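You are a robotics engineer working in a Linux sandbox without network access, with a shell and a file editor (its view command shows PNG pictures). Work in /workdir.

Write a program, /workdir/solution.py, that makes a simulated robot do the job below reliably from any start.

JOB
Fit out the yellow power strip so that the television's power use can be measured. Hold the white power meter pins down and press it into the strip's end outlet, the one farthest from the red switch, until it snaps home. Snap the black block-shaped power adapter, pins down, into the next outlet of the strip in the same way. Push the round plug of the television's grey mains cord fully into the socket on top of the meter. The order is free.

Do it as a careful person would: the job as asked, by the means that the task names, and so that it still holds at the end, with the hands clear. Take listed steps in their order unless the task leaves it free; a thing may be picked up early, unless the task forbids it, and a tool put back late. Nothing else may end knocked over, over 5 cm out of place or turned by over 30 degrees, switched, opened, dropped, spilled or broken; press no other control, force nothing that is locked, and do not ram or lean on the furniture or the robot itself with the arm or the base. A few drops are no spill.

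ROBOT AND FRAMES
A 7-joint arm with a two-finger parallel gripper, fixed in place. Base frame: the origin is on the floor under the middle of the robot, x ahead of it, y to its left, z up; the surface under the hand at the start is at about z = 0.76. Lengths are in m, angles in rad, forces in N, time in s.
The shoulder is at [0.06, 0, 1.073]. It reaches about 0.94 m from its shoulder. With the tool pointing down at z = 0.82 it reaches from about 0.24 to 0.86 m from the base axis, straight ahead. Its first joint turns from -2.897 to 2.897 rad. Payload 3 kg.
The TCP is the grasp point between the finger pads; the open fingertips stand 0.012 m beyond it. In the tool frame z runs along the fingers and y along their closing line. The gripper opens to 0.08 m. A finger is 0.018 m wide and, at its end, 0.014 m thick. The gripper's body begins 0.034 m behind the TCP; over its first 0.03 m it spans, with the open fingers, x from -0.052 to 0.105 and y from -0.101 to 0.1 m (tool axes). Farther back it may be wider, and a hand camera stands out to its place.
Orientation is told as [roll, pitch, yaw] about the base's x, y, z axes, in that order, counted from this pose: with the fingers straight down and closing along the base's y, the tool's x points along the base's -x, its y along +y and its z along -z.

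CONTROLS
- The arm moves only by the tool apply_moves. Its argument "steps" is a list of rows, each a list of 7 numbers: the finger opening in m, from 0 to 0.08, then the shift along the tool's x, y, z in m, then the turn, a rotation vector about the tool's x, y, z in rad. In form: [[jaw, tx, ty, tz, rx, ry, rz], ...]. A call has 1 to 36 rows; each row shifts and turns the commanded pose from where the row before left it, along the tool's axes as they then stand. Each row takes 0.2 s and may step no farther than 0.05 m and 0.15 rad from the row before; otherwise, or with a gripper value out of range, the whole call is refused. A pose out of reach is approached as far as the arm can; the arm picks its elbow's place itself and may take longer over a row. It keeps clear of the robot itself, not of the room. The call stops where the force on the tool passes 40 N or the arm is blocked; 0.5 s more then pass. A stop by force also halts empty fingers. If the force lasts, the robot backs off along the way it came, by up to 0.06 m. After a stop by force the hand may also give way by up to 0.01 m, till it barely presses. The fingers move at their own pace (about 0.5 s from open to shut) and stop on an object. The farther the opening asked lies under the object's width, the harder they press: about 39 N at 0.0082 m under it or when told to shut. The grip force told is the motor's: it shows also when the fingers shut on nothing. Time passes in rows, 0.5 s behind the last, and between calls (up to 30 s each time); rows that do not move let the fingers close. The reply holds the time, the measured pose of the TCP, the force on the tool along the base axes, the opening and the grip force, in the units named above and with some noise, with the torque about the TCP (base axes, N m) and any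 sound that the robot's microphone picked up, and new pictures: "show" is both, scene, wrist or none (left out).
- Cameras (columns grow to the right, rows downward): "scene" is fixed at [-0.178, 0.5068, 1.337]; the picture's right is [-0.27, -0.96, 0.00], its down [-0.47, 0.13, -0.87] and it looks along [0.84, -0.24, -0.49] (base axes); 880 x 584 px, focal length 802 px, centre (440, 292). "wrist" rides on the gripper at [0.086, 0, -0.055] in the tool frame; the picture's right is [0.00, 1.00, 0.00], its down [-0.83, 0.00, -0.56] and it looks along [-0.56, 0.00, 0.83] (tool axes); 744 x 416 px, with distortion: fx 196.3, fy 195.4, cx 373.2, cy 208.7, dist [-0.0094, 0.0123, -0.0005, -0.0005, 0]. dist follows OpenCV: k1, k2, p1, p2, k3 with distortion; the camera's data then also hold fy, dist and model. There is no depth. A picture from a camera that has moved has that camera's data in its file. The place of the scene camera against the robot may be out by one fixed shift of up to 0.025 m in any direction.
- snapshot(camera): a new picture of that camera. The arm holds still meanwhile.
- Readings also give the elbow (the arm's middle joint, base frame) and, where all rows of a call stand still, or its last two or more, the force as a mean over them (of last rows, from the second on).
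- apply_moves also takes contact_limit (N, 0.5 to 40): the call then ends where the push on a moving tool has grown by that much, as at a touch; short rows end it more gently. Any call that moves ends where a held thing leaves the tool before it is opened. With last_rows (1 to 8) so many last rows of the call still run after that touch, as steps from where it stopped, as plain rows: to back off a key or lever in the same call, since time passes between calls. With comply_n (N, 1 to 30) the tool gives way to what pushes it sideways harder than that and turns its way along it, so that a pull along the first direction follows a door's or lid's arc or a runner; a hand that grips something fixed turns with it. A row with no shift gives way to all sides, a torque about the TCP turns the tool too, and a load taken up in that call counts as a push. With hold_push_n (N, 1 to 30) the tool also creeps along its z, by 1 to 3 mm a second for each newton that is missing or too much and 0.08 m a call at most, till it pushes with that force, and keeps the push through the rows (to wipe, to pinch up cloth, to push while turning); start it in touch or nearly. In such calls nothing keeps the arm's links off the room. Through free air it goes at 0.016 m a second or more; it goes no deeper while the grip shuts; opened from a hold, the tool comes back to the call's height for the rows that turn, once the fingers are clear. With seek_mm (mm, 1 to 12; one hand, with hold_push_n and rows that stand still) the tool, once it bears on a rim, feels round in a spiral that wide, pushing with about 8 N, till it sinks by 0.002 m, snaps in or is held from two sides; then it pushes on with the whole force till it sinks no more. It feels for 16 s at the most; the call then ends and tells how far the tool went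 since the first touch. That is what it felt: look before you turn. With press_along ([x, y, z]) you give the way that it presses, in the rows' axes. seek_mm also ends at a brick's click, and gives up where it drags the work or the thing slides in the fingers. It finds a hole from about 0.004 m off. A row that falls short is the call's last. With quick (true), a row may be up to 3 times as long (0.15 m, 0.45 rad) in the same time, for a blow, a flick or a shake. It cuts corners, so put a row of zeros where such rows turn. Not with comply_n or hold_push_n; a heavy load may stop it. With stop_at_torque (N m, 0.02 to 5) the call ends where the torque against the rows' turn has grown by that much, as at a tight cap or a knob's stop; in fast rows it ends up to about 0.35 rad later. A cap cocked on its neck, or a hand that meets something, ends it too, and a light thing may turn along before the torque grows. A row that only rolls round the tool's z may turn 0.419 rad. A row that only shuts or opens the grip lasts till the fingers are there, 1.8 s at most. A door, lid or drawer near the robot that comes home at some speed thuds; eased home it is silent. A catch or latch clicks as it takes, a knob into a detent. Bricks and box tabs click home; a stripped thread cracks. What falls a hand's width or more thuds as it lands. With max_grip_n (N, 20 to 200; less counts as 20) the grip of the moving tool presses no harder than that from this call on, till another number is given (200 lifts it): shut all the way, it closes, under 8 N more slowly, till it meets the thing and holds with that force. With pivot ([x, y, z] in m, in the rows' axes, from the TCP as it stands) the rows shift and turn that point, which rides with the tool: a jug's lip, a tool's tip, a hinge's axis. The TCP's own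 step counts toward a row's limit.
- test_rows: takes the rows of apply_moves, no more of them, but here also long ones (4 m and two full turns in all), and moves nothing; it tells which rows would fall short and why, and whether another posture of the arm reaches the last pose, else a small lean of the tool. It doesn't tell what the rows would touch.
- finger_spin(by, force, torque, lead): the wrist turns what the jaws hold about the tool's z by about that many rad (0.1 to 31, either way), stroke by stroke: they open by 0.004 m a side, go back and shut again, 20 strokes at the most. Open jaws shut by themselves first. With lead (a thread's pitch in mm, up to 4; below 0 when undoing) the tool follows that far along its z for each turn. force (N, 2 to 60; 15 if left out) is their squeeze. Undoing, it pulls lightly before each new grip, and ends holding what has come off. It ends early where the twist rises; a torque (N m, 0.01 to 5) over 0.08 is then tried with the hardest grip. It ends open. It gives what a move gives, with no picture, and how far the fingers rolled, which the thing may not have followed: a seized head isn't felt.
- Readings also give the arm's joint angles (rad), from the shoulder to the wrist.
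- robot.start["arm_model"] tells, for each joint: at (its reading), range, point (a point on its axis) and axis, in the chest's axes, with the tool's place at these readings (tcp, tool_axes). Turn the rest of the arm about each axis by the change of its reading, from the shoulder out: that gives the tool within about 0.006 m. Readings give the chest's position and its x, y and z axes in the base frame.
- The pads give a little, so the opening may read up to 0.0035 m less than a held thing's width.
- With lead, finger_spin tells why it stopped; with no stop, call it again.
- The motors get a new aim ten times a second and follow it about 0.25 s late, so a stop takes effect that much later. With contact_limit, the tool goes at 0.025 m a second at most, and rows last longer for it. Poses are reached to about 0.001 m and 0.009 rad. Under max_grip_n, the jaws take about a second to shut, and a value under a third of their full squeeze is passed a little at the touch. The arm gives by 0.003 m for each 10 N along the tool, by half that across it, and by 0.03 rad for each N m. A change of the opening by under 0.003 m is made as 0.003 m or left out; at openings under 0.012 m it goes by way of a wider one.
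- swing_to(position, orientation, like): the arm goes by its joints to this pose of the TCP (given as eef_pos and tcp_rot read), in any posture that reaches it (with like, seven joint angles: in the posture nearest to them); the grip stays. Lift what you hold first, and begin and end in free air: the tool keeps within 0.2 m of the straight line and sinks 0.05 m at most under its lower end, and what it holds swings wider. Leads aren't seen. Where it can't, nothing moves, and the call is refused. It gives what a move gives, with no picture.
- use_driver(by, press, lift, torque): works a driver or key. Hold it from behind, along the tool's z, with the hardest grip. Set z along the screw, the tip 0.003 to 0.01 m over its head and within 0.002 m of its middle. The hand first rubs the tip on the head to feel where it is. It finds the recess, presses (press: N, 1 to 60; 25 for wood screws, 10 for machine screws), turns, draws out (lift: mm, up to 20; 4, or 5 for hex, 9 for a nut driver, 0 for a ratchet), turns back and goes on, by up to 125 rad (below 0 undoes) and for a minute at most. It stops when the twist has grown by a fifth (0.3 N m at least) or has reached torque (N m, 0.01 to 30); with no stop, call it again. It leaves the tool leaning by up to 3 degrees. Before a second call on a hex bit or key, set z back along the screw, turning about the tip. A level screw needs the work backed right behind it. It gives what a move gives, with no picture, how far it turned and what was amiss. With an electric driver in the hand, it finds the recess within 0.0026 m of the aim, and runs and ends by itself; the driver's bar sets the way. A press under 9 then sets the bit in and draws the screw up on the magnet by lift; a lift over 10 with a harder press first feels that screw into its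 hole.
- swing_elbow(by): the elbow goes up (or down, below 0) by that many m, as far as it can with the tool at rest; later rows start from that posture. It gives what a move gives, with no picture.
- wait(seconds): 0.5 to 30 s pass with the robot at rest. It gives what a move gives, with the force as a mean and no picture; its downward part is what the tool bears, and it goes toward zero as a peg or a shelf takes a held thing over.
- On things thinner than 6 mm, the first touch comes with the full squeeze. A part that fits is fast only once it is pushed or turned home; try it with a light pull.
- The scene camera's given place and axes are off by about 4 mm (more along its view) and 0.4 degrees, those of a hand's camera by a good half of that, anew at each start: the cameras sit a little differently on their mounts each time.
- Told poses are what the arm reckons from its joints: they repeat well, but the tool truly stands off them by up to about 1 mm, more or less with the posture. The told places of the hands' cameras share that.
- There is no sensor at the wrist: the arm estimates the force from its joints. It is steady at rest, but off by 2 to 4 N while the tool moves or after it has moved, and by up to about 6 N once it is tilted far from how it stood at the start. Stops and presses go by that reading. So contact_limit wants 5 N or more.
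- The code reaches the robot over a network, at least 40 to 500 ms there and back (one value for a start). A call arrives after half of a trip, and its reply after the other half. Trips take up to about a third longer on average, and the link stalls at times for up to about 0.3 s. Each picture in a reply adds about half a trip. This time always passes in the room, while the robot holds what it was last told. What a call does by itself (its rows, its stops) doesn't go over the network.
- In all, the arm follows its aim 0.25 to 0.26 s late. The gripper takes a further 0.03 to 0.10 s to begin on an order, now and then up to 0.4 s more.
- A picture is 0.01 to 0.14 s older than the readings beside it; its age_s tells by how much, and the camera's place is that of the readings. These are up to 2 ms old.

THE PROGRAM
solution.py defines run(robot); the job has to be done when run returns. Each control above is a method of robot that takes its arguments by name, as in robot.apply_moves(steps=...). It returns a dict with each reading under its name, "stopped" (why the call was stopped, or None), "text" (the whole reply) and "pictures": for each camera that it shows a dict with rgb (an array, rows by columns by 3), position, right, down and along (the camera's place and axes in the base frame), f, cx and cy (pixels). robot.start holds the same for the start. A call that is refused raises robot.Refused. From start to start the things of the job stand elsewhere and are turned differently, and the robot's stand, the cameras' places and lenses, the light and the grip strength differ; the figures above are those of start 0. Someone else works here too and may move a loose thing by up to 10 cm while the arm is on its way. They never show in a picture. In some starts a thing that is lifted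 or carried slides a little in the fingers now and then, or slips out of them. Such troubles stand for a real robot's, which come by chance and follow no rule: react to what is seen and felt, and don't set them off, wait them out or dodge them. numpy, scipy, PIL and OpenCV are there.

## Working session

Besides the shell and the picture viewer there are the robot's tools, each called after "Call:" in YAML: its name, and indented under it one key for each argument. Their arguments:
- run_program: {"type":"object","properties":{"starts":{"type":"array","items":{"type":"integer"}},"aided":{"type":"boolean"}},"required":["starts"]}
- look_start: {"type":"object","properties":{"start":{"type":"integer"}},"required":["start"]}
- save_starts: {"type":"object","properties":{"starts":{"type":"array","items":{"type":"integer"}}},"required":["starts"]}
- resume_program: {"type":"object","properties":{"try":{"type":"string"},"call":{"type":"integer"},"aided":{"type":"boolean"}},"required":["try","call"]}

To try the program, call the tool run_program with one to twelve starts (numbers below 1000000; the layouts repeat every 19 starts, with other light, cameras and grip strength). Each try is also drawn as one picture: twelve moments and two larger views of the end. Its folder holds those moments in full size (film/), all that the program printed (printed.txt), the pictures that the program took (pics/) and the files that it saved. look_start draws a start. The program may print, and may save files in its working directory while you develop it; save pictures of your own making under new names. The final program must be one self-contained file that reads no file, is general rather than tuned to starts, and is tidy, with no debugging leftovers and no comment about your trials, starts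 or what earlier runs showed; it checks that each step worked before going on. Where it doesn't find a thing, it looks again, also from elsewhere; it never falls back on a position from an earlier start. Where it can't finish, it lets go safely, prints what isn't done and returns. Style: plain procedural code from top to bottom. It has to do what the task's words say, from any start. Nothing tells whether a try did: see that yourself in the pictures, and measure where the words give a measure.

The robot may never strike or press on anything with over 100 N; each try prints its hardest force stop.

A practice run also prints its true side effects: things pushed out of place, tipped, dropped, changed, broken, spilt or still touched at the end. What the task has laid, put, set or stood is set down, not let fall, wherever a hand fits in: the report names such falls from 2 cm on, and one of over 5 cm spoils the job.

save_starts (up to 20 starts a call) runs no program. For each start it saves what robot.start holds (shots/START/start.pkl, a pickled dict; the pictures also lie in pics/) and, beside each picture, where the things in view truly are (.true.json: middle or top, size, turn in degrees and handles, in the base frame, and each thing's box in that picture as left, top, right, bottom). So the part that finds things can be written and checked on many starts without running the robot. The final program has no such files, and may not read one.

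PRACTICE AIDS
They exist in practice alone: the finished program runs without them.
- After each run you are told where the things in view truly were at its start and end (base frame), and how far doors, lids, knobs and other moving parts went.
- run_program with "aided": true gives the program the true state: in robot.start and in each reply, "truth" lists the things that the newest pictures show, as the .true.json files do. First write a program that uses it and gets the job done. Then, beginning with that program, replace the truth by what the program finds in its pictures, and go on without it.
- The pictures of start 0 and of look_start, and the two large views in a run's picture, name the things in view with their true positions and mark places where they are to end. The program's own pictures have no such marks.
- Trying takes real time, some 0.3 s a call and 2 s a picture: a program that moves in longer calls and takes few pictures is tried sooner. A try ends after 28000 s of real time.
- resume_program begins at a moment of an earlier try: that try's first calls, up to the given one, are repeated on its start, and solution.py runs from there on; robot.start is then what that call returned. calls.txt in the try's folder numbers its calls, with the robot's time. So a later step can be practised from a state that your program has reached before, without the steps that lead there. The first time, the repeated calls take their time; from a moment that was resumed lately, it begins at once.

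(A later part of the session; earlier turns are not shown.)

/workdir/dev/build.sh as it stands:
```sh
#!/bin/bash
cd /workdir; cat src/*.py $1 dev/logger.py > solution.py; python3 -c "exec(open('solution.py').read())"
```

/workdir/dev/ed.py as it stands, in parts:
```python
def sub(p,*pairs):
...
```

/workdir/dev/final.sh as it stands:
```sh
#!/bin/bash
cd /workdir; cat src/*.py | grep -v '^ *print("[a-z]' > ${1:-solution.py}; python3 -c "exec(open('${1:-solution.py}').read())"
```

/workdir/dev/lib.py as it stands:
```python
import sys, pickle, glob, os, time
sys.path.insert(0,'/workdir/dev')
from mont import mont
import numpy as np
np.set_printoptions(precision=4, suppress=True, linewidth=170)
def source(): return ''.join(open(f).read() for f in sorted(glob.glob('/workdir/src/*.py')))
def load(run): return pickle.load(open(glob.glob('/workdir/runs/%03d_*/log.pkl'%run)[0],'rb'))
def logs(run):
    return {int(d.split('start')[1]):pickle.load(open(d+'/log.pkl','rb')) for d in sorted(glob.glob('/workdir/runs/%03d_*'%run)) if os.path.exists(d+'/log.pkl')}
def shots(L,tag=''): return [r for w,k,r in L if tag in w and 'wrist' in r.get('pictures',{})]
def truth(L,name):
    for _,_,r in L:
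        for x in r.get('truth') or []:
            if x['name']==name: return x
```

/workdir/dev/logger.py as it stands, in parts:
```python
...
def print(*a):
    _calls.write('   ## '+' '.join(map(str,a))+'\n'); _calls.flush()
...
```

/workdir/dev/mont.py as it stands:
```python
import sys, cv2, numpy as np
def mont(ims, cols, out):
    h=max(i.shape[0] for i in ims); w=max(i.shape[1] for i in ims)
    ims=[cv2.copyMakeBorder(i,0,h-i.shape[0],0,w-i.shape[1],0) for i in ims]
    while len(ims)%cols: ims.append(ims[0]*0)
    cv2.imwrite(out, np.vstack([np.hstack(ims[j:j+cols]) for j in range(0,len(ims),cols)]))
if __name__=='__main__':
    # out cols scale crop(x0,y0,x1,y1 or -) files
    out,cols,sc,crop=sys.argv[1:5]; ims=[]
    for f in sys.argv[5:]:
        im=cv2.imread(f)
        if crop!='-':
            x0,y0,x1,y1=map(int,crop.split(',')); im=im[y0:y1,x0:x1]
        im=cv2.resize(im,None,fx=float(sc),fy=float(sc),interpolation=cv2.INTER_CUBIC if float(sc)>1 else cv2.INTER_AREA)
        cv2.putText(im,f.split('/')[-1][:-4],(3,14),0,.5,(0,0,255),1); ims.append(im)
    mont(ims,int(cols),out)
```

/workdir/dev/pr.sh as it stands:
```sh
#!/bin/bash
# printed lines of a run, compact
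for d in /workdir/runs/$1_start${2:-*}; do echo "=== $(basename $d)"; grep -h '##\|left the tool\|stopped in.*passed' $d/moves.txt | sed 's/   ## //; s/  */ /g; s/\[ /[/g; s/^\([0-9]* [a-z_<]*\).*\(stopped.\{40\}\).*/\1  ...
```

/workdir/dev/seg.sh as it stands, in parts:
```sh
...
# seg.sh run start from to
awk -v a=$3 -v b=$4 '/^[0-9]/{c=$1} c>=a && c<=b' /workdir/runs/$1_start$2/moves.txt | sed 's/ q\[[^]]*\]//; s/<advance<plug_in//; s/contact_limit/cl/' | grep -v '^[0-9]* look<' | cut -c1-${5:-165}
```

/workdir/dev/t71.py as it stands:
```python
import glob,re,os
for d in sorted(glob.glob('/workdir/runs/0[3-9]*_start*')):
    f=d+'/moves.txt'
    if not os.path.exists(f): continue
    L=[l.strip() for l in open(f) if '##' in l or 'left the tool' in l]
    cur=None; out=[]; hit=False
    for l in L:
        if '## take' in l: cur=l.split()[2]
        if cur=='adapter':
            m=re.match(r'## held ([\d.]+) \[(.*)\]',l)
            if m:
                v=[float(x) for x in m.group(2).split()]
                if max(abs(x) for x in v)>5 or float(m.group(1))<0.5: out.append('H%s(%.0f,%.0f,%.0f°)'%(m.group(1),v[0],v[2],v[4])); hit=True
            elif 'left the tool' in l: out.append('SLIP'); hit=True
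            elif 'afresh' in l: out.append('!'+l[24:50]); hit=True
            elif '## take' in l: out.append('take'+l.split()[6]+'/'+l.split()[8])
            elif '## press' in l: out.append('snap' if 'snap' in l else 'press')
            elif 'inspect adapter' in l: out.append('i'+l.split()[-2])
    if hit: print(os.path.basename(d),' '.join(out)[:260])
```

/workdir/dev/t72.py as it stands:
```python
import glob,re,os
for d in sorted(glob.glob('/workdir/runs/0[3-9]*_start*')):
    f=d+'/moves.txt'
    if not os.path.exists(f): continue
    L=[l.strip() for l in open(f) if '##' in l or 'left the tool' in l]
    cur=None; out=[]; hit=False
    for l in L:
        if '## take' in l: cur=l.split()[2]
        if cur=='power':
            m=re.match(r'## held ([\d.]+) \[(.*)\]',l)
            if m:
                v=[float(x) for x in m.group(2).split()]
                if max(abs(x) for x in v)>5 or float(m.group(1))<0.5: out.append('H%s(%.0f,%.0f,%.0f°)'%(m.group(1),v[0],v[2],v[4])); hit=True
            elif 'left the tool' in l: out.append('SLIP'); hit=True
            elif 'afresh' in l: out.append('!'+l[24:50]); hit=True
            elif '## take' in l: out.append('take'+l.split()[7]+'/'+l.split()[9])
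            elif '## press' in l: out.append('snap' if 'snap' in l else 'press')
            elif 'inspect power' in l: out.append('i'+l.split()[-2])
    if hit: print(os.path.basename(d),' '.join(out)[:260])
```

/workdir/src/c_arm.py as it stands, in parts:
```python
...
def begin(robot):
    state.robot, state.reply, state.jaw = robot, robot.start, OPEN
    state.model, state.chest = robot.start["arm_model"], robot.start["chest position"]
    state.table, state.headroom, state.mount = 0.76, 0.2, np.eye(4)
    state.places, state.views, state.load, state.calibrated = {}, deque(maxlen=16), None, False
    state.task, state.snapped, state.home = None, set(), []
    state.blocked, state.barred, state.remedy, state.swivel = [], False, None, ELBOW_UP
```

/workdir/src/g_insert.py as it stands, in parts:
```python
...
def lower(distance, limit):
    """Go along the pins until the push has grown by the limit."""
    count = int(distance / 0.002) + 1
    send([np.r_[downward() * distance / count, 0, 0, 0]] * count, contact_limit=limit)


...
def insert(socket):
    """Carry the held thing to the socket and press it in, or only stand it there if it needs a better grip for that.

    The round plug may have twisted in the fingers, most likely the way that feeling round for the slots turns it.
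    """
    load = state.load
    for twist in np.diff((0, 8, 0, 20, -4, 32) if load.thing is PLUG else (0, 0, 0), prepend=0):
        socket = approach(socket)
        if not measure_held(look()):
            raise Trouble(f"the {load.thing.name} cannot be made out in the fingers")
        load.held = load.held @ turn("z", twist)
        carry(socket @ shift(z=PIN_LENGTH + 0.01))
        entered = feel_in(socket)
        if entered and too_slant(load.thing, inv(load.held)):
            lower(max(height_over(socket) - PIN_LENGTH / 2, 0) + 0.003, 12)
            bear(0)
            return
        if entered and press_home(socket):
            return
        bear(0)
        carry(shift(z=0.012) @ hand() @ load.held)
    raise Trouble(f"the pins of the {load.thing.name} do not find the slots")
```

```bash
cd /workdir; cp -r src /tmp/src_062; dev/final.sh /tmp/final_v2.py; (cd dev; python3 t71.py | grep ^062; python3 t72.py | grep ^062); for s in 3041 3044; do dev/pr.sh 062 $s '^depth\|^unmoved\|^in socket\|^transport\|^still\|^socket\|^signs\|^rise\|^held 0.[6789]' | sed -n '/inspect tele/,$p' | awk '/truth plug/{t=$0; next} {if(t){print t; t=""}; print}' | cut -c1-130; echo; done; grep -c . runs/062_start3048/moves.txt; dev/pr.sh 062 3048 '^depth\|^unmoved\|^transport\|^socket\|^signs\|^rise\|^held\|truth' | head -12;  dev/pr.sh 062 3048 | grep "still\|depth" | tail -12
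```

```text
062_start3040 take15/0 H0.95(3,-14,-1°) snap
inspect television plug 0.87 [0.59 0.221 0.782] 53 -0.001
twist 3 0.64 9.83 1.79 yaw -70
 truth plug: dyaw 2 tilt 52/54 d [0. -0. -1.]
take television plug yaw -105.0 lean 54 theta 0 crowd 2
 truth plug: dyaw 9 tilt 3/0 d [-1. 1. 0.]
touch 18.0
seek [-0.4 0.2 16.8 0.4 -0.1 0.8] 
 truth plug: dyaw 12 tilt 0/0 d [0. 0. 0.]
touch 16.7
seek [-0.5 -1.6 16.3 -0. -0.2 1.4] 
 truth plug: dyaw 21 tilt 1/1 d [-0. 0. -0.]
touch 16.6
seek [0. 0.5 16.4 0.3 -0.2 1.4] 
 truth plug: dyaw 13 tilt 1/1 d [-0. 1. -0.]
touch 17.1
seek [1.2 -0.2 16.5 0.5 0.3 -0.3] 
 truth plug: dyaw 33 tilt 0/1 d [-0. 1. 1.]
touch 17.2
seek [0.6 -0.2 17.1 0.3 -0.2 -0. ] 
 truth plug: dyaw 9 tilt 0/0 d [-1. 1. 0.]
touch 20.4
seek [0.4 -0.7 20. 0.2 0.5 0.1] 
Starting afresh: the pins of the television plug do not find the slots.
 truth plug: dyaw 41 tilt 61/61 d [1. 0. -0.]
inspect television plug 0.83 [0.576 0.245 0.783] 44 -0.003
twist 4 0.6 7.16 1.73 yaw -68
 truth plug: dyaw 0 tilt 43/45 d [-0. -0. -0.]
take television plug yaw -106.0 lean 45 theta 0 crowd 1
 truth plug: dyaw 3 tilt 2/1 d [-0. 1. 1.]
touch 17.5
seek [0.6 1.6 6.7 -0.5 0.8 1.3] it sank and bears again, or is held from t
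press 32 snap 1.1 [-7.0, -4.8, 28.5]
The adapter is plugged in.
The power meter is plugged in.
The television plug is plugged in.

inspect television plug 0.85 [0.641 0.244 0.781] 64 0.0
twist 2 0.65 10.55 2.38 yaw -165
 truth plug: dyaw 7 tilt 63/63 d [1. -0. 0.]
take television plug yaw -113.0 lean 45 theta 20 crowd 0
Starting afresh: the hand met something on its way to the television plug.
inspect television plug 0.85 [0.641 0.244 0.781] 64 -0.0
twist 2 0.68 11.88 3.0 yaw -165
 truth plug: dyaw 7 tilt 63/63 d [1. -1. 0.]
take television plug yaw 50.0 lean 18 theta 45 crowd 0
 truth plug: dyaw 15 tilt 55/64 d [2. 3. -2.]
held 1.0 [-0. 0.1 5.7 1.1 -9. 0.6]
 truth plug: dyaw 7 tilt 2/1 d [1. 0. -1.]
held 0.41 [0. -0. 0.1 -0.1 0.6 -0.1]
 truth plug: dyaw 7 tilt 1/1 d [1. -0. -1.]
held 0.5 [0.1 -0.2 0.2 0.1 -0.6 -0. ]
 truth plug: dyaw 6 tilt 1/1 d [1. -0. 0.]
touch 16.4
seek [0.8 1.2 16.5 0.1 0. 1.3] 
 truth plug: dyaw 5 tilt 4/3 d [3. -1. -6.]
held 0.48 [-0. 0. 0. -0.2 -0.3 -0.2]
 truth plug: dyaw 4 tilt 7/9 d [0. -1. -1.]
touch 16.1
seek [0.3 -0.4 16. 0.5 0.3 0.9] 
 truth plug: dyaw 12 tilt 2/6 d [2. -1. -5.]
held 0.56 [-0. -0. 0. 0. -0. -0.1]
 truth plug: dyaw 11 tilt 5/0 d [3. -1. -5.]
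touch 11.5
press 32 10.9 [-0.1, -2.1, 4.7]
press 35 10.9 [-0.6, -3.1, 4.8]
 truth plug: dyaw 3 tilt 1/5 d [-0. 0. -0.]
held 0.35 [0. -0. 0. -0.8 0.5 -0.2]
 truth plug: dyaw 4 tilt 6/0 d [-0. 0. 0.]
held 0.42 [0. -0.1 0. -0.2 0.3 0.2]
 truth plug: dyaw 4 tilt 6/0 d [-1. -0. -0.]
touch 16.9
seek [1.1 -0.1 16.2 -0.1 -0.5 -1.1] 
 truth plug: dyaw 21 tilt 0/7 d [2. -1. -8.]
held 0.43 [0. 0. -0. -0.1 -0.2 -0.3]
 truth plug: dyaw 20 tilt 6/0 d [3. -2. -8.]
held 0.5 [0. -0. -0. 0.2 0.3 0.1]
 truth plug: dyaw 20 tilt 6/0 d [3. -2. -8.]
touch 9.4
press 32 8.6 [2.3, -2.0, 3.5]
press 35 8.3 [1.9, -0.2, 4.9]
 truth plug: dyaw -4 tilt 12/11 d [6. -1. -21.]
held 0.55 [-0. 0. -0. -0.6 -0.2 0.7]
 truth plug: dyaw -2 tilt 20/4 d [8. -1. -20.]
held 0.55 [-0. -0. -0. 0.3 -0.5 0.5]
 truth plug: dyaw -1 tilt 22/1 d [8. -1. -20.]
touch 8.8
press 32 -6.2 [-3.1, 4.5, 18.4]
press 35 -10.2 [-5.9, 7.5, 28.0]
 truth plug: dyaw 51 tilt 48/34 d [7. -6. -8.]
Starting afresh: the pins of the television plug do not find the slots.
 truth plug: dyaw -100 tilt 55/108 d [18. 11. 22.]
held 0.5 [0. 0. -0. 0.7 -0.8 1.5]
 truth plug: dyaw 7 tilt 22/70 d [24. 19. 6.]
held 0.58 [-0. 0.1 -0. -1.4 0.6 -1. ]
 truth plug: dyaw 16 tilt 19/63 d [25. 19. 2.]
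inspect television plug 0.62 [0.547 0.388 0.779] 80 -0.001
inspect television plug 0.84 [0.549 0.382 0.781] 66 -0.0
twist 2 0.61 11.25 2.57 yaw -146
 truth plug: dyaw 5 tilt 65/64 d [0. -1. -0.]
take television plug yaw -96.0 lean 55 theta 10 crowd 0
 truth plug: dyaw 16 tilt 3/3 d [0. -1. 0.]
held 0.57 [-0. 0. -0.1 0.4 2.1 0.1]
 truth plug: dyaw 15 tilt 1/1 d [-0. -1. 1.]
touch 17.5
seek [0.9 1.2 15.7 0.2 0.2 0. ] 
 truth plug: dyaw 12 tilt 2/1 d [-0. -2. 0.]
touch 16.7
seek [0.7 -0.2 15.8 0.1 -0. 0. ] 
 truth plug: dyaw 19 tilt 1/1 d [-0. -1. -0.]
touch 16.5
seek [1. 1. 16.7 0.3 -0.3 1. ] 
 truth plug: dyaw 11 tilt 2/0 d [-0. -1. 0.]
touch 17.1
seek [1.4 -0.3 16.4 0.5 -0.3 0. ] 
 truth plug: dyaw 31 tilt 1/1 d [-0. -1. 0.]
touch 16.8
seek [-1.1 -0. 16.1 0.6 -0. -0.7] 
 truth plug: dyaw 8 tilt 1/0 d [-1. -1. 0.]
touch 17.3
seek [-0.1 0.2 16.3 0.4 0.3 0.9] 
Starting afresh: the pins of the television plug do not find the slots.
 truth plug: dyaw 70 tilt 62/62 d [-0. -1. 0.]
inspect television plug 0.86 [0.55 0.394 0.781] 66 -0.0
twist 2 0.7 12.06 2.51 yaw -152
 truth plug: dyaw 3 tilt 65/66 d [1. -0. -0.]
take television plug yaw -91.0 lean 56 theta 10 crowd 0
 truth plug: dyaw 6 tilt 1/0 d [-0. -1. 1.]
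touch 17.9
seek [-1. 0.5 17.1 -0.1 0.1 -0.9] 
 truth plug: dyaw 6 tilt 1/1 d [0. -1. 0.]
touch 17.4
seek [2.1 2.7 15.8 0.1 -0. -0.2] 
 truth plug: dyaw 9 tilt 4/1 d [-0. -1. 0.]
touch 16.6
seek [2.1 0.2 6.8 0.5 0.3 0.6] it sank and bears again, or is held from t
press 32 4.0 [-5.5, -3.0, 30.9]
press 35 1.2 [0.0, 2.3, 2.9]
 truth plug: dyaw 1 tilt 4/1 d [0. -1. 0.]
rock 0 0 False [-6.2, -3.1, 23.6]
rock 4 0 False [-11.7, -3.1, 25.7]
rock 4 60 False [-10.8, -5.5, 26.3]
rock 4 120 False [-7.2, -3.9, 23.5]
rock 4 180 True [-4.6, -2.4, 23.7]
The adapter is plugged in.
The power meter is plugged in.
The television plug is plugged in.

383
=== 062_start3048
STRIP (array([0.599, 0.5 ]), np.float64(-33.0))
in socket adapter 0.84
inspect adapter 0.84 [0.378 0.506 0.799] 0 -0.0
take adapter yaw 45.0 lean 0 theta 0 crowd 0
touch 16.9
seek [0.7 -1.6 6.3 0.4 0.1 -0.3] it sank and bears again, or is held from t
press 32 snap 2.1 [0.5, 0.2, -7.4]
in socket adapter 0.79
in socket power meter 0.99
inspect power meter 0.99 [0.408 0.36 0.791] 15 -0.002
take power meter yaw 128.0 lean 15 theta 0 crowd 0
depth [-48. -234.2 -17.5 -2.3 -14.5 -18.7]
depth [-48. -234.2 -17.5 -2.3 -14.5 -18.7]
still adapter 0.79 0.8
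depth [1.4 -1.4 0.4 -0.3 -0. 0.5]
depth [1.4 -1.4 0.4 -0.3 -0. 0.5]
depth [245.5 -113. -64. -44.3 -0. 167.6]
depth [242.7 -112.6 -63.4 0. 0.6 -105.2]
depth [242.7 -112.6 -63.4 0. 0.6 -105.2]
still adapter 0.67 1.1
still power meter 0.97 1.3
depth [-0.2 2. -0.1 -0.1 -0.2 -5.4]
depth [-0.2 2. -0.1 -0.1 -0.2 -5.4]
```

```bash
cd /workdir; cat > dev/t76.py <<'E'
import glob,re,os
for d in sorted(glob.glob('/workdir/runs/0[456][0-9]_start*')):
    f=d+'/moves.txt'
    if not os.path.exists(f) or int(os.path.basename(d)[:3])<44: continue
    out=[]; cur=None; dy=None; n=0
    for l in open(f):
        if '## take' in l:
            cur=l.split()[2]; n=0
            if cur=='television': out.append('| take L%s T%s d%s:'%(l.split()[7],l.split()[9],dy))
        m=re.search(r'dyaw (-?\d+)',l)
        if m: dy=int(m.group(1))
        if cur=='television':
            if '## touch' in l: out.append('%d%s'%(dy,'+' if float(l.split()[2])<12.5 else ''))
            if '## seek' in l and float(l.split('[')[1].split()[2])<12.5: out[-1]+='s'
            if '## press' in l and 'snap' in l or '## rock' in l and 'True' in l: out.append('OK')
    if out: print(os.path.basename(d)[:3],int(d.split('start')[1])%19,' '.join(out)[:170])
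E
python3 dev/t76.py | sort -k2,2n -k1,1n | awk '{printf "%s%s", $0, (length($0)<45 && NR%3 ? "   ;  " : "\n")}' | sed 's/| take //g'
```

```text
044 0 L36 T30 d3: -5 -14 -15 -31 -13 -46 -20 L39 T30 d2: -2s OK
045 0 L36 T30 d5: -18 -19 -12s OK   ;  046 0 L36 T30 d3: 0s OK
046 0 L36 T30 d6: 6 2s OK   ;  046 0 L37 T30 d8: L37 T30 d1: 2s OK
047 0 L36 T30 d1: -1s OK
058 0 L37 T30 d1: 2s OK   ;  062 0 L36 T30 d2: 2s OK   ;  044 1 L54 T0 d3: 7 8 14s OK
047 1 L54 T0 d2: 3s OK   ;  058 1 L54 T0 d3: 5s OK   ;  059 1 L54 T0 d4: 6 7 17 12 31 8 L44 T0 d0: 4s OK
062 1 L54 T0 d2: 9 12 21 13 33 9 L45 T0 d0: 3s OK
044 2 L0 T0 d0: -1s OK   ;  047 2 L0 T0 d3: 3 2 10s OK
058 2 L0 T0 d1: -1s OK   ;  062 2 L1 T0 d3: 6 5 11s OK   ;  044 3 L0 T0 d0: -3s OK
047 3 L0 T0 d1: -3s OK   ;  052 3 L2 T0 d0: L3 T0 d-4: -4s OK
054 3 L0 T0 d30:
056 3 L37 T60 dNone: L22 T50 dNone: L36 T70 dNone: L33 T60 dNone: L29 T60 dNone:
057 3 L3 T10 d-14: -10 -11 -4s -13 6 -17 L52 T10 d-1: 0 -3s
058 3 L0 T0 d5: 4s OK
062 3 L0 T0 d-2: 0+s OK   ;  044 4 L33 T30 d6: 3s OK   ;  047 4 L33 T30 d3: 3s OK
058 4 L19 T45 d2: 8 L1 T0 d1: 3s OK
062 4 L45 T20 d7: L18 T45 d7: 6 4 11+ 4 20+ -1+ L55 T10 d5: 15 12 19 11 31 8 L56 T10 d3: 6 6 9s OK
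044 5 L13 T0 d2: 4s OK
047 5 L14 T0 d1: -2s OK   ;  058 5 L14 T0 d4: 4s OK   ;  062 5 L14 T0 d4: 0s OK
044 6 L40 T30 d1: 1s OK   ;  045 6 L41 T30 d2: -35 -35 -30 -46 -26 -51 -18 L51 T0 d1: L34 T0 d0: -3 -5s OK
046 6 L41 T30 d2: 4s OK
047 6 L40 T30 d0: -2+s OK   ;  058 6 L57 T10 d1: -5 -8s OK   ;  059 6 L42 T30 d1: -1s OK
062 6 L42 T30 d1: -1s OK   ;  044 7 L40 T30 d1: 0+ OK   ;  047 7 L40 T30 d1: 4s OK
058 7 L24 T45 d1: 1s OK   ;  062 7 L40 T30 d0: 2+s OK   ;  044 8 L1 T0 d1: 1s OK
047 8 L0 T0 d-1: 0+s OK   ;  054 8 L0 T0 d45: 41 33 40 24 L10 T90 d107: L48 T10 d0: -1s
058 8 L0 T0 d3: 3s OK
062 8 L1 T0 d1: 5s OK   ;  044 9 L0 T0 d2: 2s OK   ;  047 9 L1 T0 d4: 4s OK
058 9 L1 T0 d3: 2+ OK   ;  062 9 L0 T0 d4: 3s OK   ;  046 10 L0 T0 d0: 0+s OK
048 10 L1 T0 d-2: 2s OK   ;  059 10 L0 T0 d1: 2s OK   ;  062 10 L1 T0 d0: 1s OK
045 11 L0 T0 d-1: 1+ OK   ;  048 11 L0 T0 d0: 0+ OK   ;  054 11 L0 T0 d-28: -29s L22 T83 d1: L12 T94 d-1:
059 11 L0 T0 d-2: -2s OK   ;  062 11 L1 T0 d-1: 0+ OK   ;  048 12 L1 T0 d6: 0s OK
059 12 L1 T0 d3: 2s OK   ;  045 13 L56 T0 d11: 4 -7s OK   ;  046 13 L57 T0 d11: 0s OK
048 13 L56 T0 d6: L43 T0 d7: -7 -12 -15 -33 -11 -44 -13 -65 -11 L48 T20 d2: 1 -1 6 -12 8 -36s OK
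049 13 L56 T0 d8: -3s OK   ;  059 13 L57 T0 d3: -1s OK
048 14 L0 T0 d0: -10 -11 -5 -23s OK   ;  059 14 L0 T0 d0: 1s OK   ;  048 15 L1 T0 d2: 4s OK
052 15 L1 T0 d2: -2s OK   ;  059 15 L1 T0 d4: 0s OK   ;  048 16 L0 T0 d1: L33 T20 d6: 4s OK L0 T0 d4: L0 T0 d-1:
049 16 L0 T0 d-2: -3s OK   ;  059 16 L1 T0 d-1: 0s OK   ;  045 17 L24 T20 d2: 30 30 36 20 41 10 48s OK
048 17 L23 T20 d0: 6s OK   ;  058 17 L25 T20 d5: 8 8 17 8 23s OK   ;  059 17 L23 T20 d2: 1s OK
045 18 L0 T0 d2: 0s OK   ;  048 18 L0 T0 d-1: -2s OK   ;  054 18 L1 T0 d46: 46 46 51 42 L58 T10 d1: 3s OK
058 18 L1 T0 d2: 4s OK   ;  059 18 L0 T0 d2:   ;  
```

```bash
cd /workdir; python3 - <<'E'
import sys; sys.path.insert(0,'dev')
from ed import sub
sub('g_insert.py',("(0, 8, 0, 20, -4, 32)","(0, -8, 8, -16, 18)"),
("The round plug may have twisted in the fingers, most likely the way that feeling round for the slots turns it.","The round plug may have twisted in the fingers, so it is tried a little to either side as well."))
E
grep -n "take television" runs/062_start3044/moves.txt; awk '/take television/{n++} n==1' runs/062_start3044/moves.txt | head -9 | cut -c1-210;  awk '/take television/{n++} n==2' runs/062_start3044/moves.txt | grep -v "^[0-9]* look\|## transport" | sed 's/ q\[[^]]*\]//; s/<advance<plug_in//; s/contact_limit/cl/' | sed -n '18,75p' | cut -c1-175
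```

```text
274:   ## take television plug yaw -113.0 lean 45 theta 20 crowd 0
342:   ## take television plug yaw 50.0 lean 18 theta 45 crowd 0
704:   ## take television plug yaw -96.0 lean 55 theta 10 crowd 0
979:   ## take television plug yaw -91.0 lean 56 theta 10 crowd 0
   ## take television plug yaw -113.0 lean 45 theta 20 crowd 0
220 move<travel<take<advance<plug_in {} n3 | t365 p[0.5313, 0.2291, 1.0108] r[   0.1  -45.  -115.1] F[2.3, -0.5, 0.8] op0.0344 q[ 0.49  0.41  0.13  1.67 -0.41  1.77 -3.57]  
221 travel<take<advance<plug_in {} n0 | t368 p[0.5998, 0.2363, 1.011] r[  27.4   37.8 -103.7] F[0.9, -0.7, 1.1] op0.0344 q[ 0.09  0.19  0.07  2.25 -1.48 -0.32 -2.55]  
222 move<travel<take<advance<plug_in {} n4 | t371 p[0.6009, 0.2373, 0.8598] r[  26.8   38.  -103.6] F[1.3, -1.7, 1.1] op0.0344 q[ 0.15  0.54  0.13  2.4  -0.41 -0.58 -3.64]  
223 look<take<advance<plug_in {'show': 'wrist'} n1 | t371 p[0.6009, 0.2373, 0.8599] r[  26.8   38.  -103.6] F[1.2, -1.8, 1.1] op0.0344 q[ 0.15  0.54  0.13  2.4  -0.41 -0.58 -3.64]  
   ## unmoved 0.8 [ 2.  1. -0.  7. -7. -1.]
224 move<take<advance<plug_in {'contact_limit': 10} n2 | t373 p[0.6015, 0.2366, 0.8599] r[  26.4   37.7 -103.9] F[1.1, -1.2, 1.0] op0.0344 q[ 0.14  0.54  0.13  2.4  -0.42 -0.56 -3.63]  
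225 move<take<advance<plug_in {'contact_limit': 10} n2 | t374 p[0.6068, 0.2345, 0.8486] r[  26.4   37.7 -103.9] F[0.0, -1.6, 2.3] op0.0344 q[ 0.14  0.58  0.13  2.37 -0.42 -0.58 -3.64]  
226 move<take<advance<plug_in {'contact_limit': 10} n2 | t375 p[0.6135, 0.2311, 0.8322] r[  25.9   37.3 -104.2] F[-1.3, -0.9, 1.3] op0.0344 q[ 0.14  0.63  0.12  2.33 -0.43 -0.58 -3.64]  
291 transport<approach<insert {'cl': 12} n10 | t499 p[0.6318, 0.4598, 0.9057] r[-12.2  41.3 150.2] F[0.4, -2.8, -0.7] op0.0111  
   ## held 0.8 [-0.2 -0.1 -0.3  0.6  0.4  0.5]
   ##   truth plug: dyaw 7 tilt 10/10 d [ 1. -1. -0.]
293 transport<approach<insert {'cl': 12} n3 | t502 p[0.6405, 0.4797, 0.908] r[ -6.5  43.8 158.6] F[0.8, -3.0, -1.2] op0.0111  
   ## held 0.87 [-0.   0.  -0.1  0.1  0.2 -0.1]
   ##   truth plug: dyaw 6 tilt 5/5 d [ 1. -1. -0.]
295 transport<approach<insert {'cl': 12} n3 | t504 p[0.6455, 0.4908, 0.909] r[ -2.   45.2 164.6] F[1.4, -1.1, -1.7] op0.0111  
   ## held 0.84 [ 0.   0.3 -0.  -0.1 -0.3  0. ]
   ##   truth plug: dyaw 7 tilt 2/1 d [ 1.  0. -1.]
297 transport<approach<insert {'cl': 12} n2 | t507 p[0.6497, 0.5011, 0.9098] r[ -0.1  45.3 167. ] F[0.4, -2.7, -1.9] op0.0111  
   ## held 0.41 [ 0.  -0.   0.1 -0.1  0.6 -0.1]
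   ##   truth plug: dyaw 7 tilt 1/1 d [ 1. -0. -1.]
299 move<carry<transport<approach<insert {'cl': 12} n1 | t509 p[0.6505, 0.5015, 0.9105] r[  0.5  46.4 167.9] F[-0.4, -1.8, -1.4] op0.0111  
   ## unmoved 0.97 [ 0.  1.  0.  9. -3.  4.]
   ## socket 4 [-0.3  0.5  0.   0.   0.   0.1]
   ## held 0.5 [ 0.1 -0.2  0.2  0.1 -0.6 -0. ]
   ##   truth plug: dyaw 6 tilt 1/1 d [ 1. -0.  0.]
301 move<carry<insert {'cl': 12} n3 | t512 p[0.6735, 0.4967, 0.9085] r[  0.   45.4 167.4] F[0.3, -1.4, -0.8] op0.0111  
302 move<carry<feel_in<insert<advance {'cl': 12} n1 | t513 p[0.6736, 0.4974, 0.9044] r[  0.   45.4 167.4] F[0.6, -0.7, -0.1] op0.0111  
303 move<carry<feel_in<insert<advance {'cl': 12} n1 | t514 p[0.6739, 0.4971, 0.9025] r[  0.4  45.7 168. ] F[1.9, -1.0, 0.3] op0.0111  
304 lower<feel_in<insert {'cl': 6} n6 | t515 p[0.6736, 0.4974, 0.8994] r[  0.4  45.6 168. ] F[0.9, -1.7, 1.1] op0.0111 stopped in row 5: the force on the tool changed by as mu
   ## touch 16.4
305 feel_in<insert {'hold_push_n': 12, 'seek_mm': 4} n3 | t532 p[0.6749, 0.4974, 0.8995] r[  0.1  45.5 168.8] F[-0.5, -2.4, 8.0] op0.0109  
   ## seek [ 0.8  1.2 16.5  0.1  0.   1.3] 
306 bear<insert {} n1 | t533 p[0.675, 0.4973, 0.8995] r[  0.   45.5 168.8] F[-0.3, -2.5, 7.9] op0.0109  
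307 bear<insert {} n1 | t534 p[0.6751, 0.4972, 0.8995] r[  0.1  45.5 167.8] F[-0.2, -1.9, 3.6] op0.0109  
308 bear<insert {} n1 | t534 p[0.6751, 0.4972, 0.8995] r[  0.1  45.5 167.8] F[-0.2, -1.9, 3.7] op0.0109  
309 move<carry<insert {'cl': 12} n2 | t536 p[0.6746, 0.4975, 0.9106] r[  0.1  45.5 167.8] F[1.4, -1.7, -1.6] op0.0109  
310 transport<approach<insert {'cl': 12} n3 | t537 p[0.6623, 0.4997, 0.9072] r[  0.1  45.6 167.8] F[2.4, -0.7, -0.3] op0.0109  
   ## held 0.81 [-0.   0.  -8.6  0.1  9.3 -0.2]
   ##   truth plug: dyaw 5 tilt 2/9 d [ 2. -0. -6.]
312 transport<approach<insert {'cl': 12} n3 | t540 p[0.6537, 0.5018, 0.9193] r[  0.4  51.8 167.8] F[1.4, -2.3, -0.4] op0.0109  
   ## held 0.6 [-0.  -0.   0.   0.2  0.2 -0. ]
   ##   truth plug: dyaw 5 tilt 4/3 d [ 3. -1. -6.]
314 transport<approach<insert {'cl': 12} n2 | t542 p[0.6444, 0.5041, 0.9138] r[  0.5  55.  168.1] F[2.2, -1.4, -0.4] op0.0109  
   ## held 0.48 [-0.   0.   0.  -0.2 -0.3 -0.2]
   ##   truth plug: dyaw 5 tilt 8/0 d [ 4. -1. -6.]
316 move<carry<transport<approach<insert {'cl': 12} n1 | t544 p[0.6446, 0.5029, 0.917] r[  0.5  54.9 168.1] F[1.6, -1.3, -0.3] op0.0109  
   ## unmoved 0.85 [-0.  1.  0.  2.  7.  5.]
   ## held 0.74 [-0.  -0.   8.7  0.6 -9.1  0.4]
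   ##   truth plug: dyaw 4 tilt 7/9 d [ 0. -1. -1.]
318 move<carry<insert {'cl': 12} n4 | t547 p[0.6736, 0.4971, 0.9097] r[ -0.7  45.4 160. ] F[-0.1, -2.1, -1.4] op0.0109  
319 move<carry<feel_in<insert<advance {'cl': 12} n1 | t548 p[0.6746, 0.4961, 0.9046] r[ -0.3  45.3 159.8] F[1.5, -1.9, -0.2] op0.0109  
320 move<carry<feel_in<insert<advance {'cl': 12} n1 | t549 p[0.6746, 0.4983, 0.9035] r[ -0.4  46.  159.7] F[1.3, -2.1, -1.6] op0.0109  
321 move<carry<feel_in<insert<advance {'cl': 12} n1 | t549 p[0.6744, 0.4958, 0.9038] r[ -0.2  45.  159.7] F[2.8, -0.6, -2.0] op0.0109  
322 lower<feel_in<insert {'cl': 6} n6 | t551 p[0.6746, 0.4956, 0.9001] r[ -0.2  45.1 159.7] F[2.6, -1.9, 0.2] op0.0109 stopped in row 5: the force on the tool changed by as mu
   ## touch 16.1
323 feel_in<insert {'hold_push_n': 12, 'seek_mm': 4} n3 | t568 p[0.6744, 0.4958, 0.9] r[ -1.2  45.4 160.1] F[1.8, 1.1, 6.2] op0.0109  
   ## seek [ 0.3 -0.4 16.   0.5  0.3  0.9] 
324 bear<insert {} n1 | t569 p[0.6744, 0.4958, 0.9] r[ -1.2  45.4 160. ] F[1.8, 1.2, 5.8] op0.0109  
325 move<carry<insert {'cl': 12} n2 | t570 p[0.6744, 0.4939, 0.9078] r[ -0.6  45.1 159.9] F[1.7, -2.3, -1.5] op0.0109  
326 move<carry<insert {'cl': 12} n1 | t571 p[0.6735, 0.4962, 0.912] r[ -1.1  45.5 160. ] F[1.8, -1.3, 0.1] op0.0109  
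327 transport<approach<insert {'cl': 12} n3 | t572 p[0.6525, 0.5046, 0.9081] r[ -0.1  45.6 159.7] F[3.0, -1.8, -0.2] op0.0109  
   ## held 0.85 [-0.   0.  -6.9 -0.6  6.3 -0.7]
   ##   truth plug: dyaw 12 tilt 2/6 d [ 2. -1. -5.]
329 move<carry<transport<approach<insert {'cl': 12} n2 | t575 p[0.6477, 0.5067, 0.9172] r[  0.9  51.9 160.9] F[1.2, -2.3, -0.3] op0.0109  
   ## unmoved 0.92 [ 1. -0.  0.  6. -5.  4.]
   ## held 0.56 [-0.  -0.   0.   0.  -0.  -0.1]
```

```bash
cd /workdir/dev; python3 - <<'E'
from lib import *
L=pickle.load(open('/workdir/runs/062_start3044/log.pkl','rb'))
print(L[0][2]['arm_model']['range'])
for i in (221,222,224,225,226): print(i,np.round(L[i][1].get('steps',[]),3).tolist(),L[i][1].get('like'),L[i][2]['text'][:330].replace('\n',' | '))
E
```

```text
[[-2.86234, 2.86234], [-1.72788, 1.72788], [-2.86234, 2.86234], [0.10472, 3.03687], [-2.86234, 2.86234], [-0.57596, 3.12414], [-3.64774, 2.07694]]
221 [] [0.05766847640416793, 0.19104874168224018, 0.1, 2.2504966381942513, -1.4794569216685192, -0.3221729202527838, -2.5602569152669474] time_s: 368.2 | eef_pos: [0.5998, 0.2363, 1.011] | tcp_rot: [0.479, 0.66, -1.81] | force: [0.9, -0.7, 1.1] | torque: [-0.04, 0.31, -0.05] | opening: 0.0344 | grasp_force: 0.1 | joint angles: [0.089, 0.187, 0.07, 2.251, -1.484, -0.323, -2.552] | elbow: [0.1991, 0.0178, 1.3681] | chest position: [-0.0, -0.0001, 1.0731] | chest axes: [[1.0, 0.0, 0.0],
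222 [[0.035, -0.023, -0.014, 0.026, 0.001, 0.001, 0.0], [0.035, -0.023, -0.014, 0.026, 0.001, 0.001, 0.0], [0.035, -0.023, -0.014, 0.026, 0.001, 0.001, 0.0], [0.035, -0.023, -0.014, 0.026, 0.001, 0.001, 0.0]] None time_s: 370.6 | eef_pos: [0.6009, 0.2373, 0.8598] | tcp_rot: [0.468, 0.663, -1.808] | force: [1.3, -1.7, 1.1] | torque: [-0.02, 0.13, 0.09] | opening: 0.0344 | grasp_force: 0.2 | joint angles: [0.148, 0.543, 0.131, 2.402, -0.408, -0.579, -3.641] | elbow: [0.2889, 0.045, 1.3011] | joints allow a turn about the tool's z of: [6.283, 0.0] | chest posit
224 [[0.035, -0.023, 0.0, 0.026, -0.004, -0.001, 0.0], [0.035, -0.023, 0.0, 0.026, -0.004, -0.001, 0.0]] None time_s: 372.9 | eef_pos: [0.6015, 0.2366, 0.8599] | tcp_rot: [0.46, 0.658, -1.814] | force: [1.1, -1.2, 1.0] | torque: [-0.07, 0.16, -0.01] | opening: 0.0344 | grasp_force: 0.1 | joint angles: [0.143, 0.538, 0.134, 2.4, -0.417, -0.564, -3.634] | elbow: [0.2879, 0.044, 1.3022] | out of reach, approached as far as the arm can: row 1 (row 1: joint 6
225 [[0.035, -0.023, 0.0, 0.026, -0.006, 0.003, -0.001], [0.035, -0.023, -0.0, 0.026, -0.006, 0.003, -0.001]] None time_s: 374.0 | eef_pos: [0.6068, 0.2345, 0.8486] | tcp_rot: [0.46, 0.658, -1.814] | force: [0.0, -1.6, 2.3] | torque: [-0.08, 0.2, 0.01] | opening: 0.0344 | grasp_force: 0.1 | joint angles: [0.145, 0.578, 0.126, 2.372, -0.421, -0.576, -3.641] | elbow: [0.2971, 0.0451, 1.2929] | out of reach, approached as far as the arm can: row 1 (row 1: joint 
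226 [[0.035, -0.019, -0.001, 0.021, -0.006, 0.003, -0.001], [0.035, -0.019, -0.001, 0.021, -0.006, 0.003, -0.001]] None time_s: 375.3 | eef_pos: [0.6135, 0.2311, 0.8322] | tcp_rot: [0.452, 0.651, -1.819] | force: [-1.3, -0.9, 1.3] | torque: [-0.08, 0.04, -0.13] | opening: 0.0344 | grasp_force: 0.0 | joint angles: [0.141, 0.628, 0.117, 2.334, -0.433, -0.579, -3.643] | elbow: [0.3079, 0.0449, 1.281] | out of reach, approached as far as the arm can: row 1 (row 1: joi
```

```bash
cd /workdir; dev/build.sh
```

```text
(no output)
```

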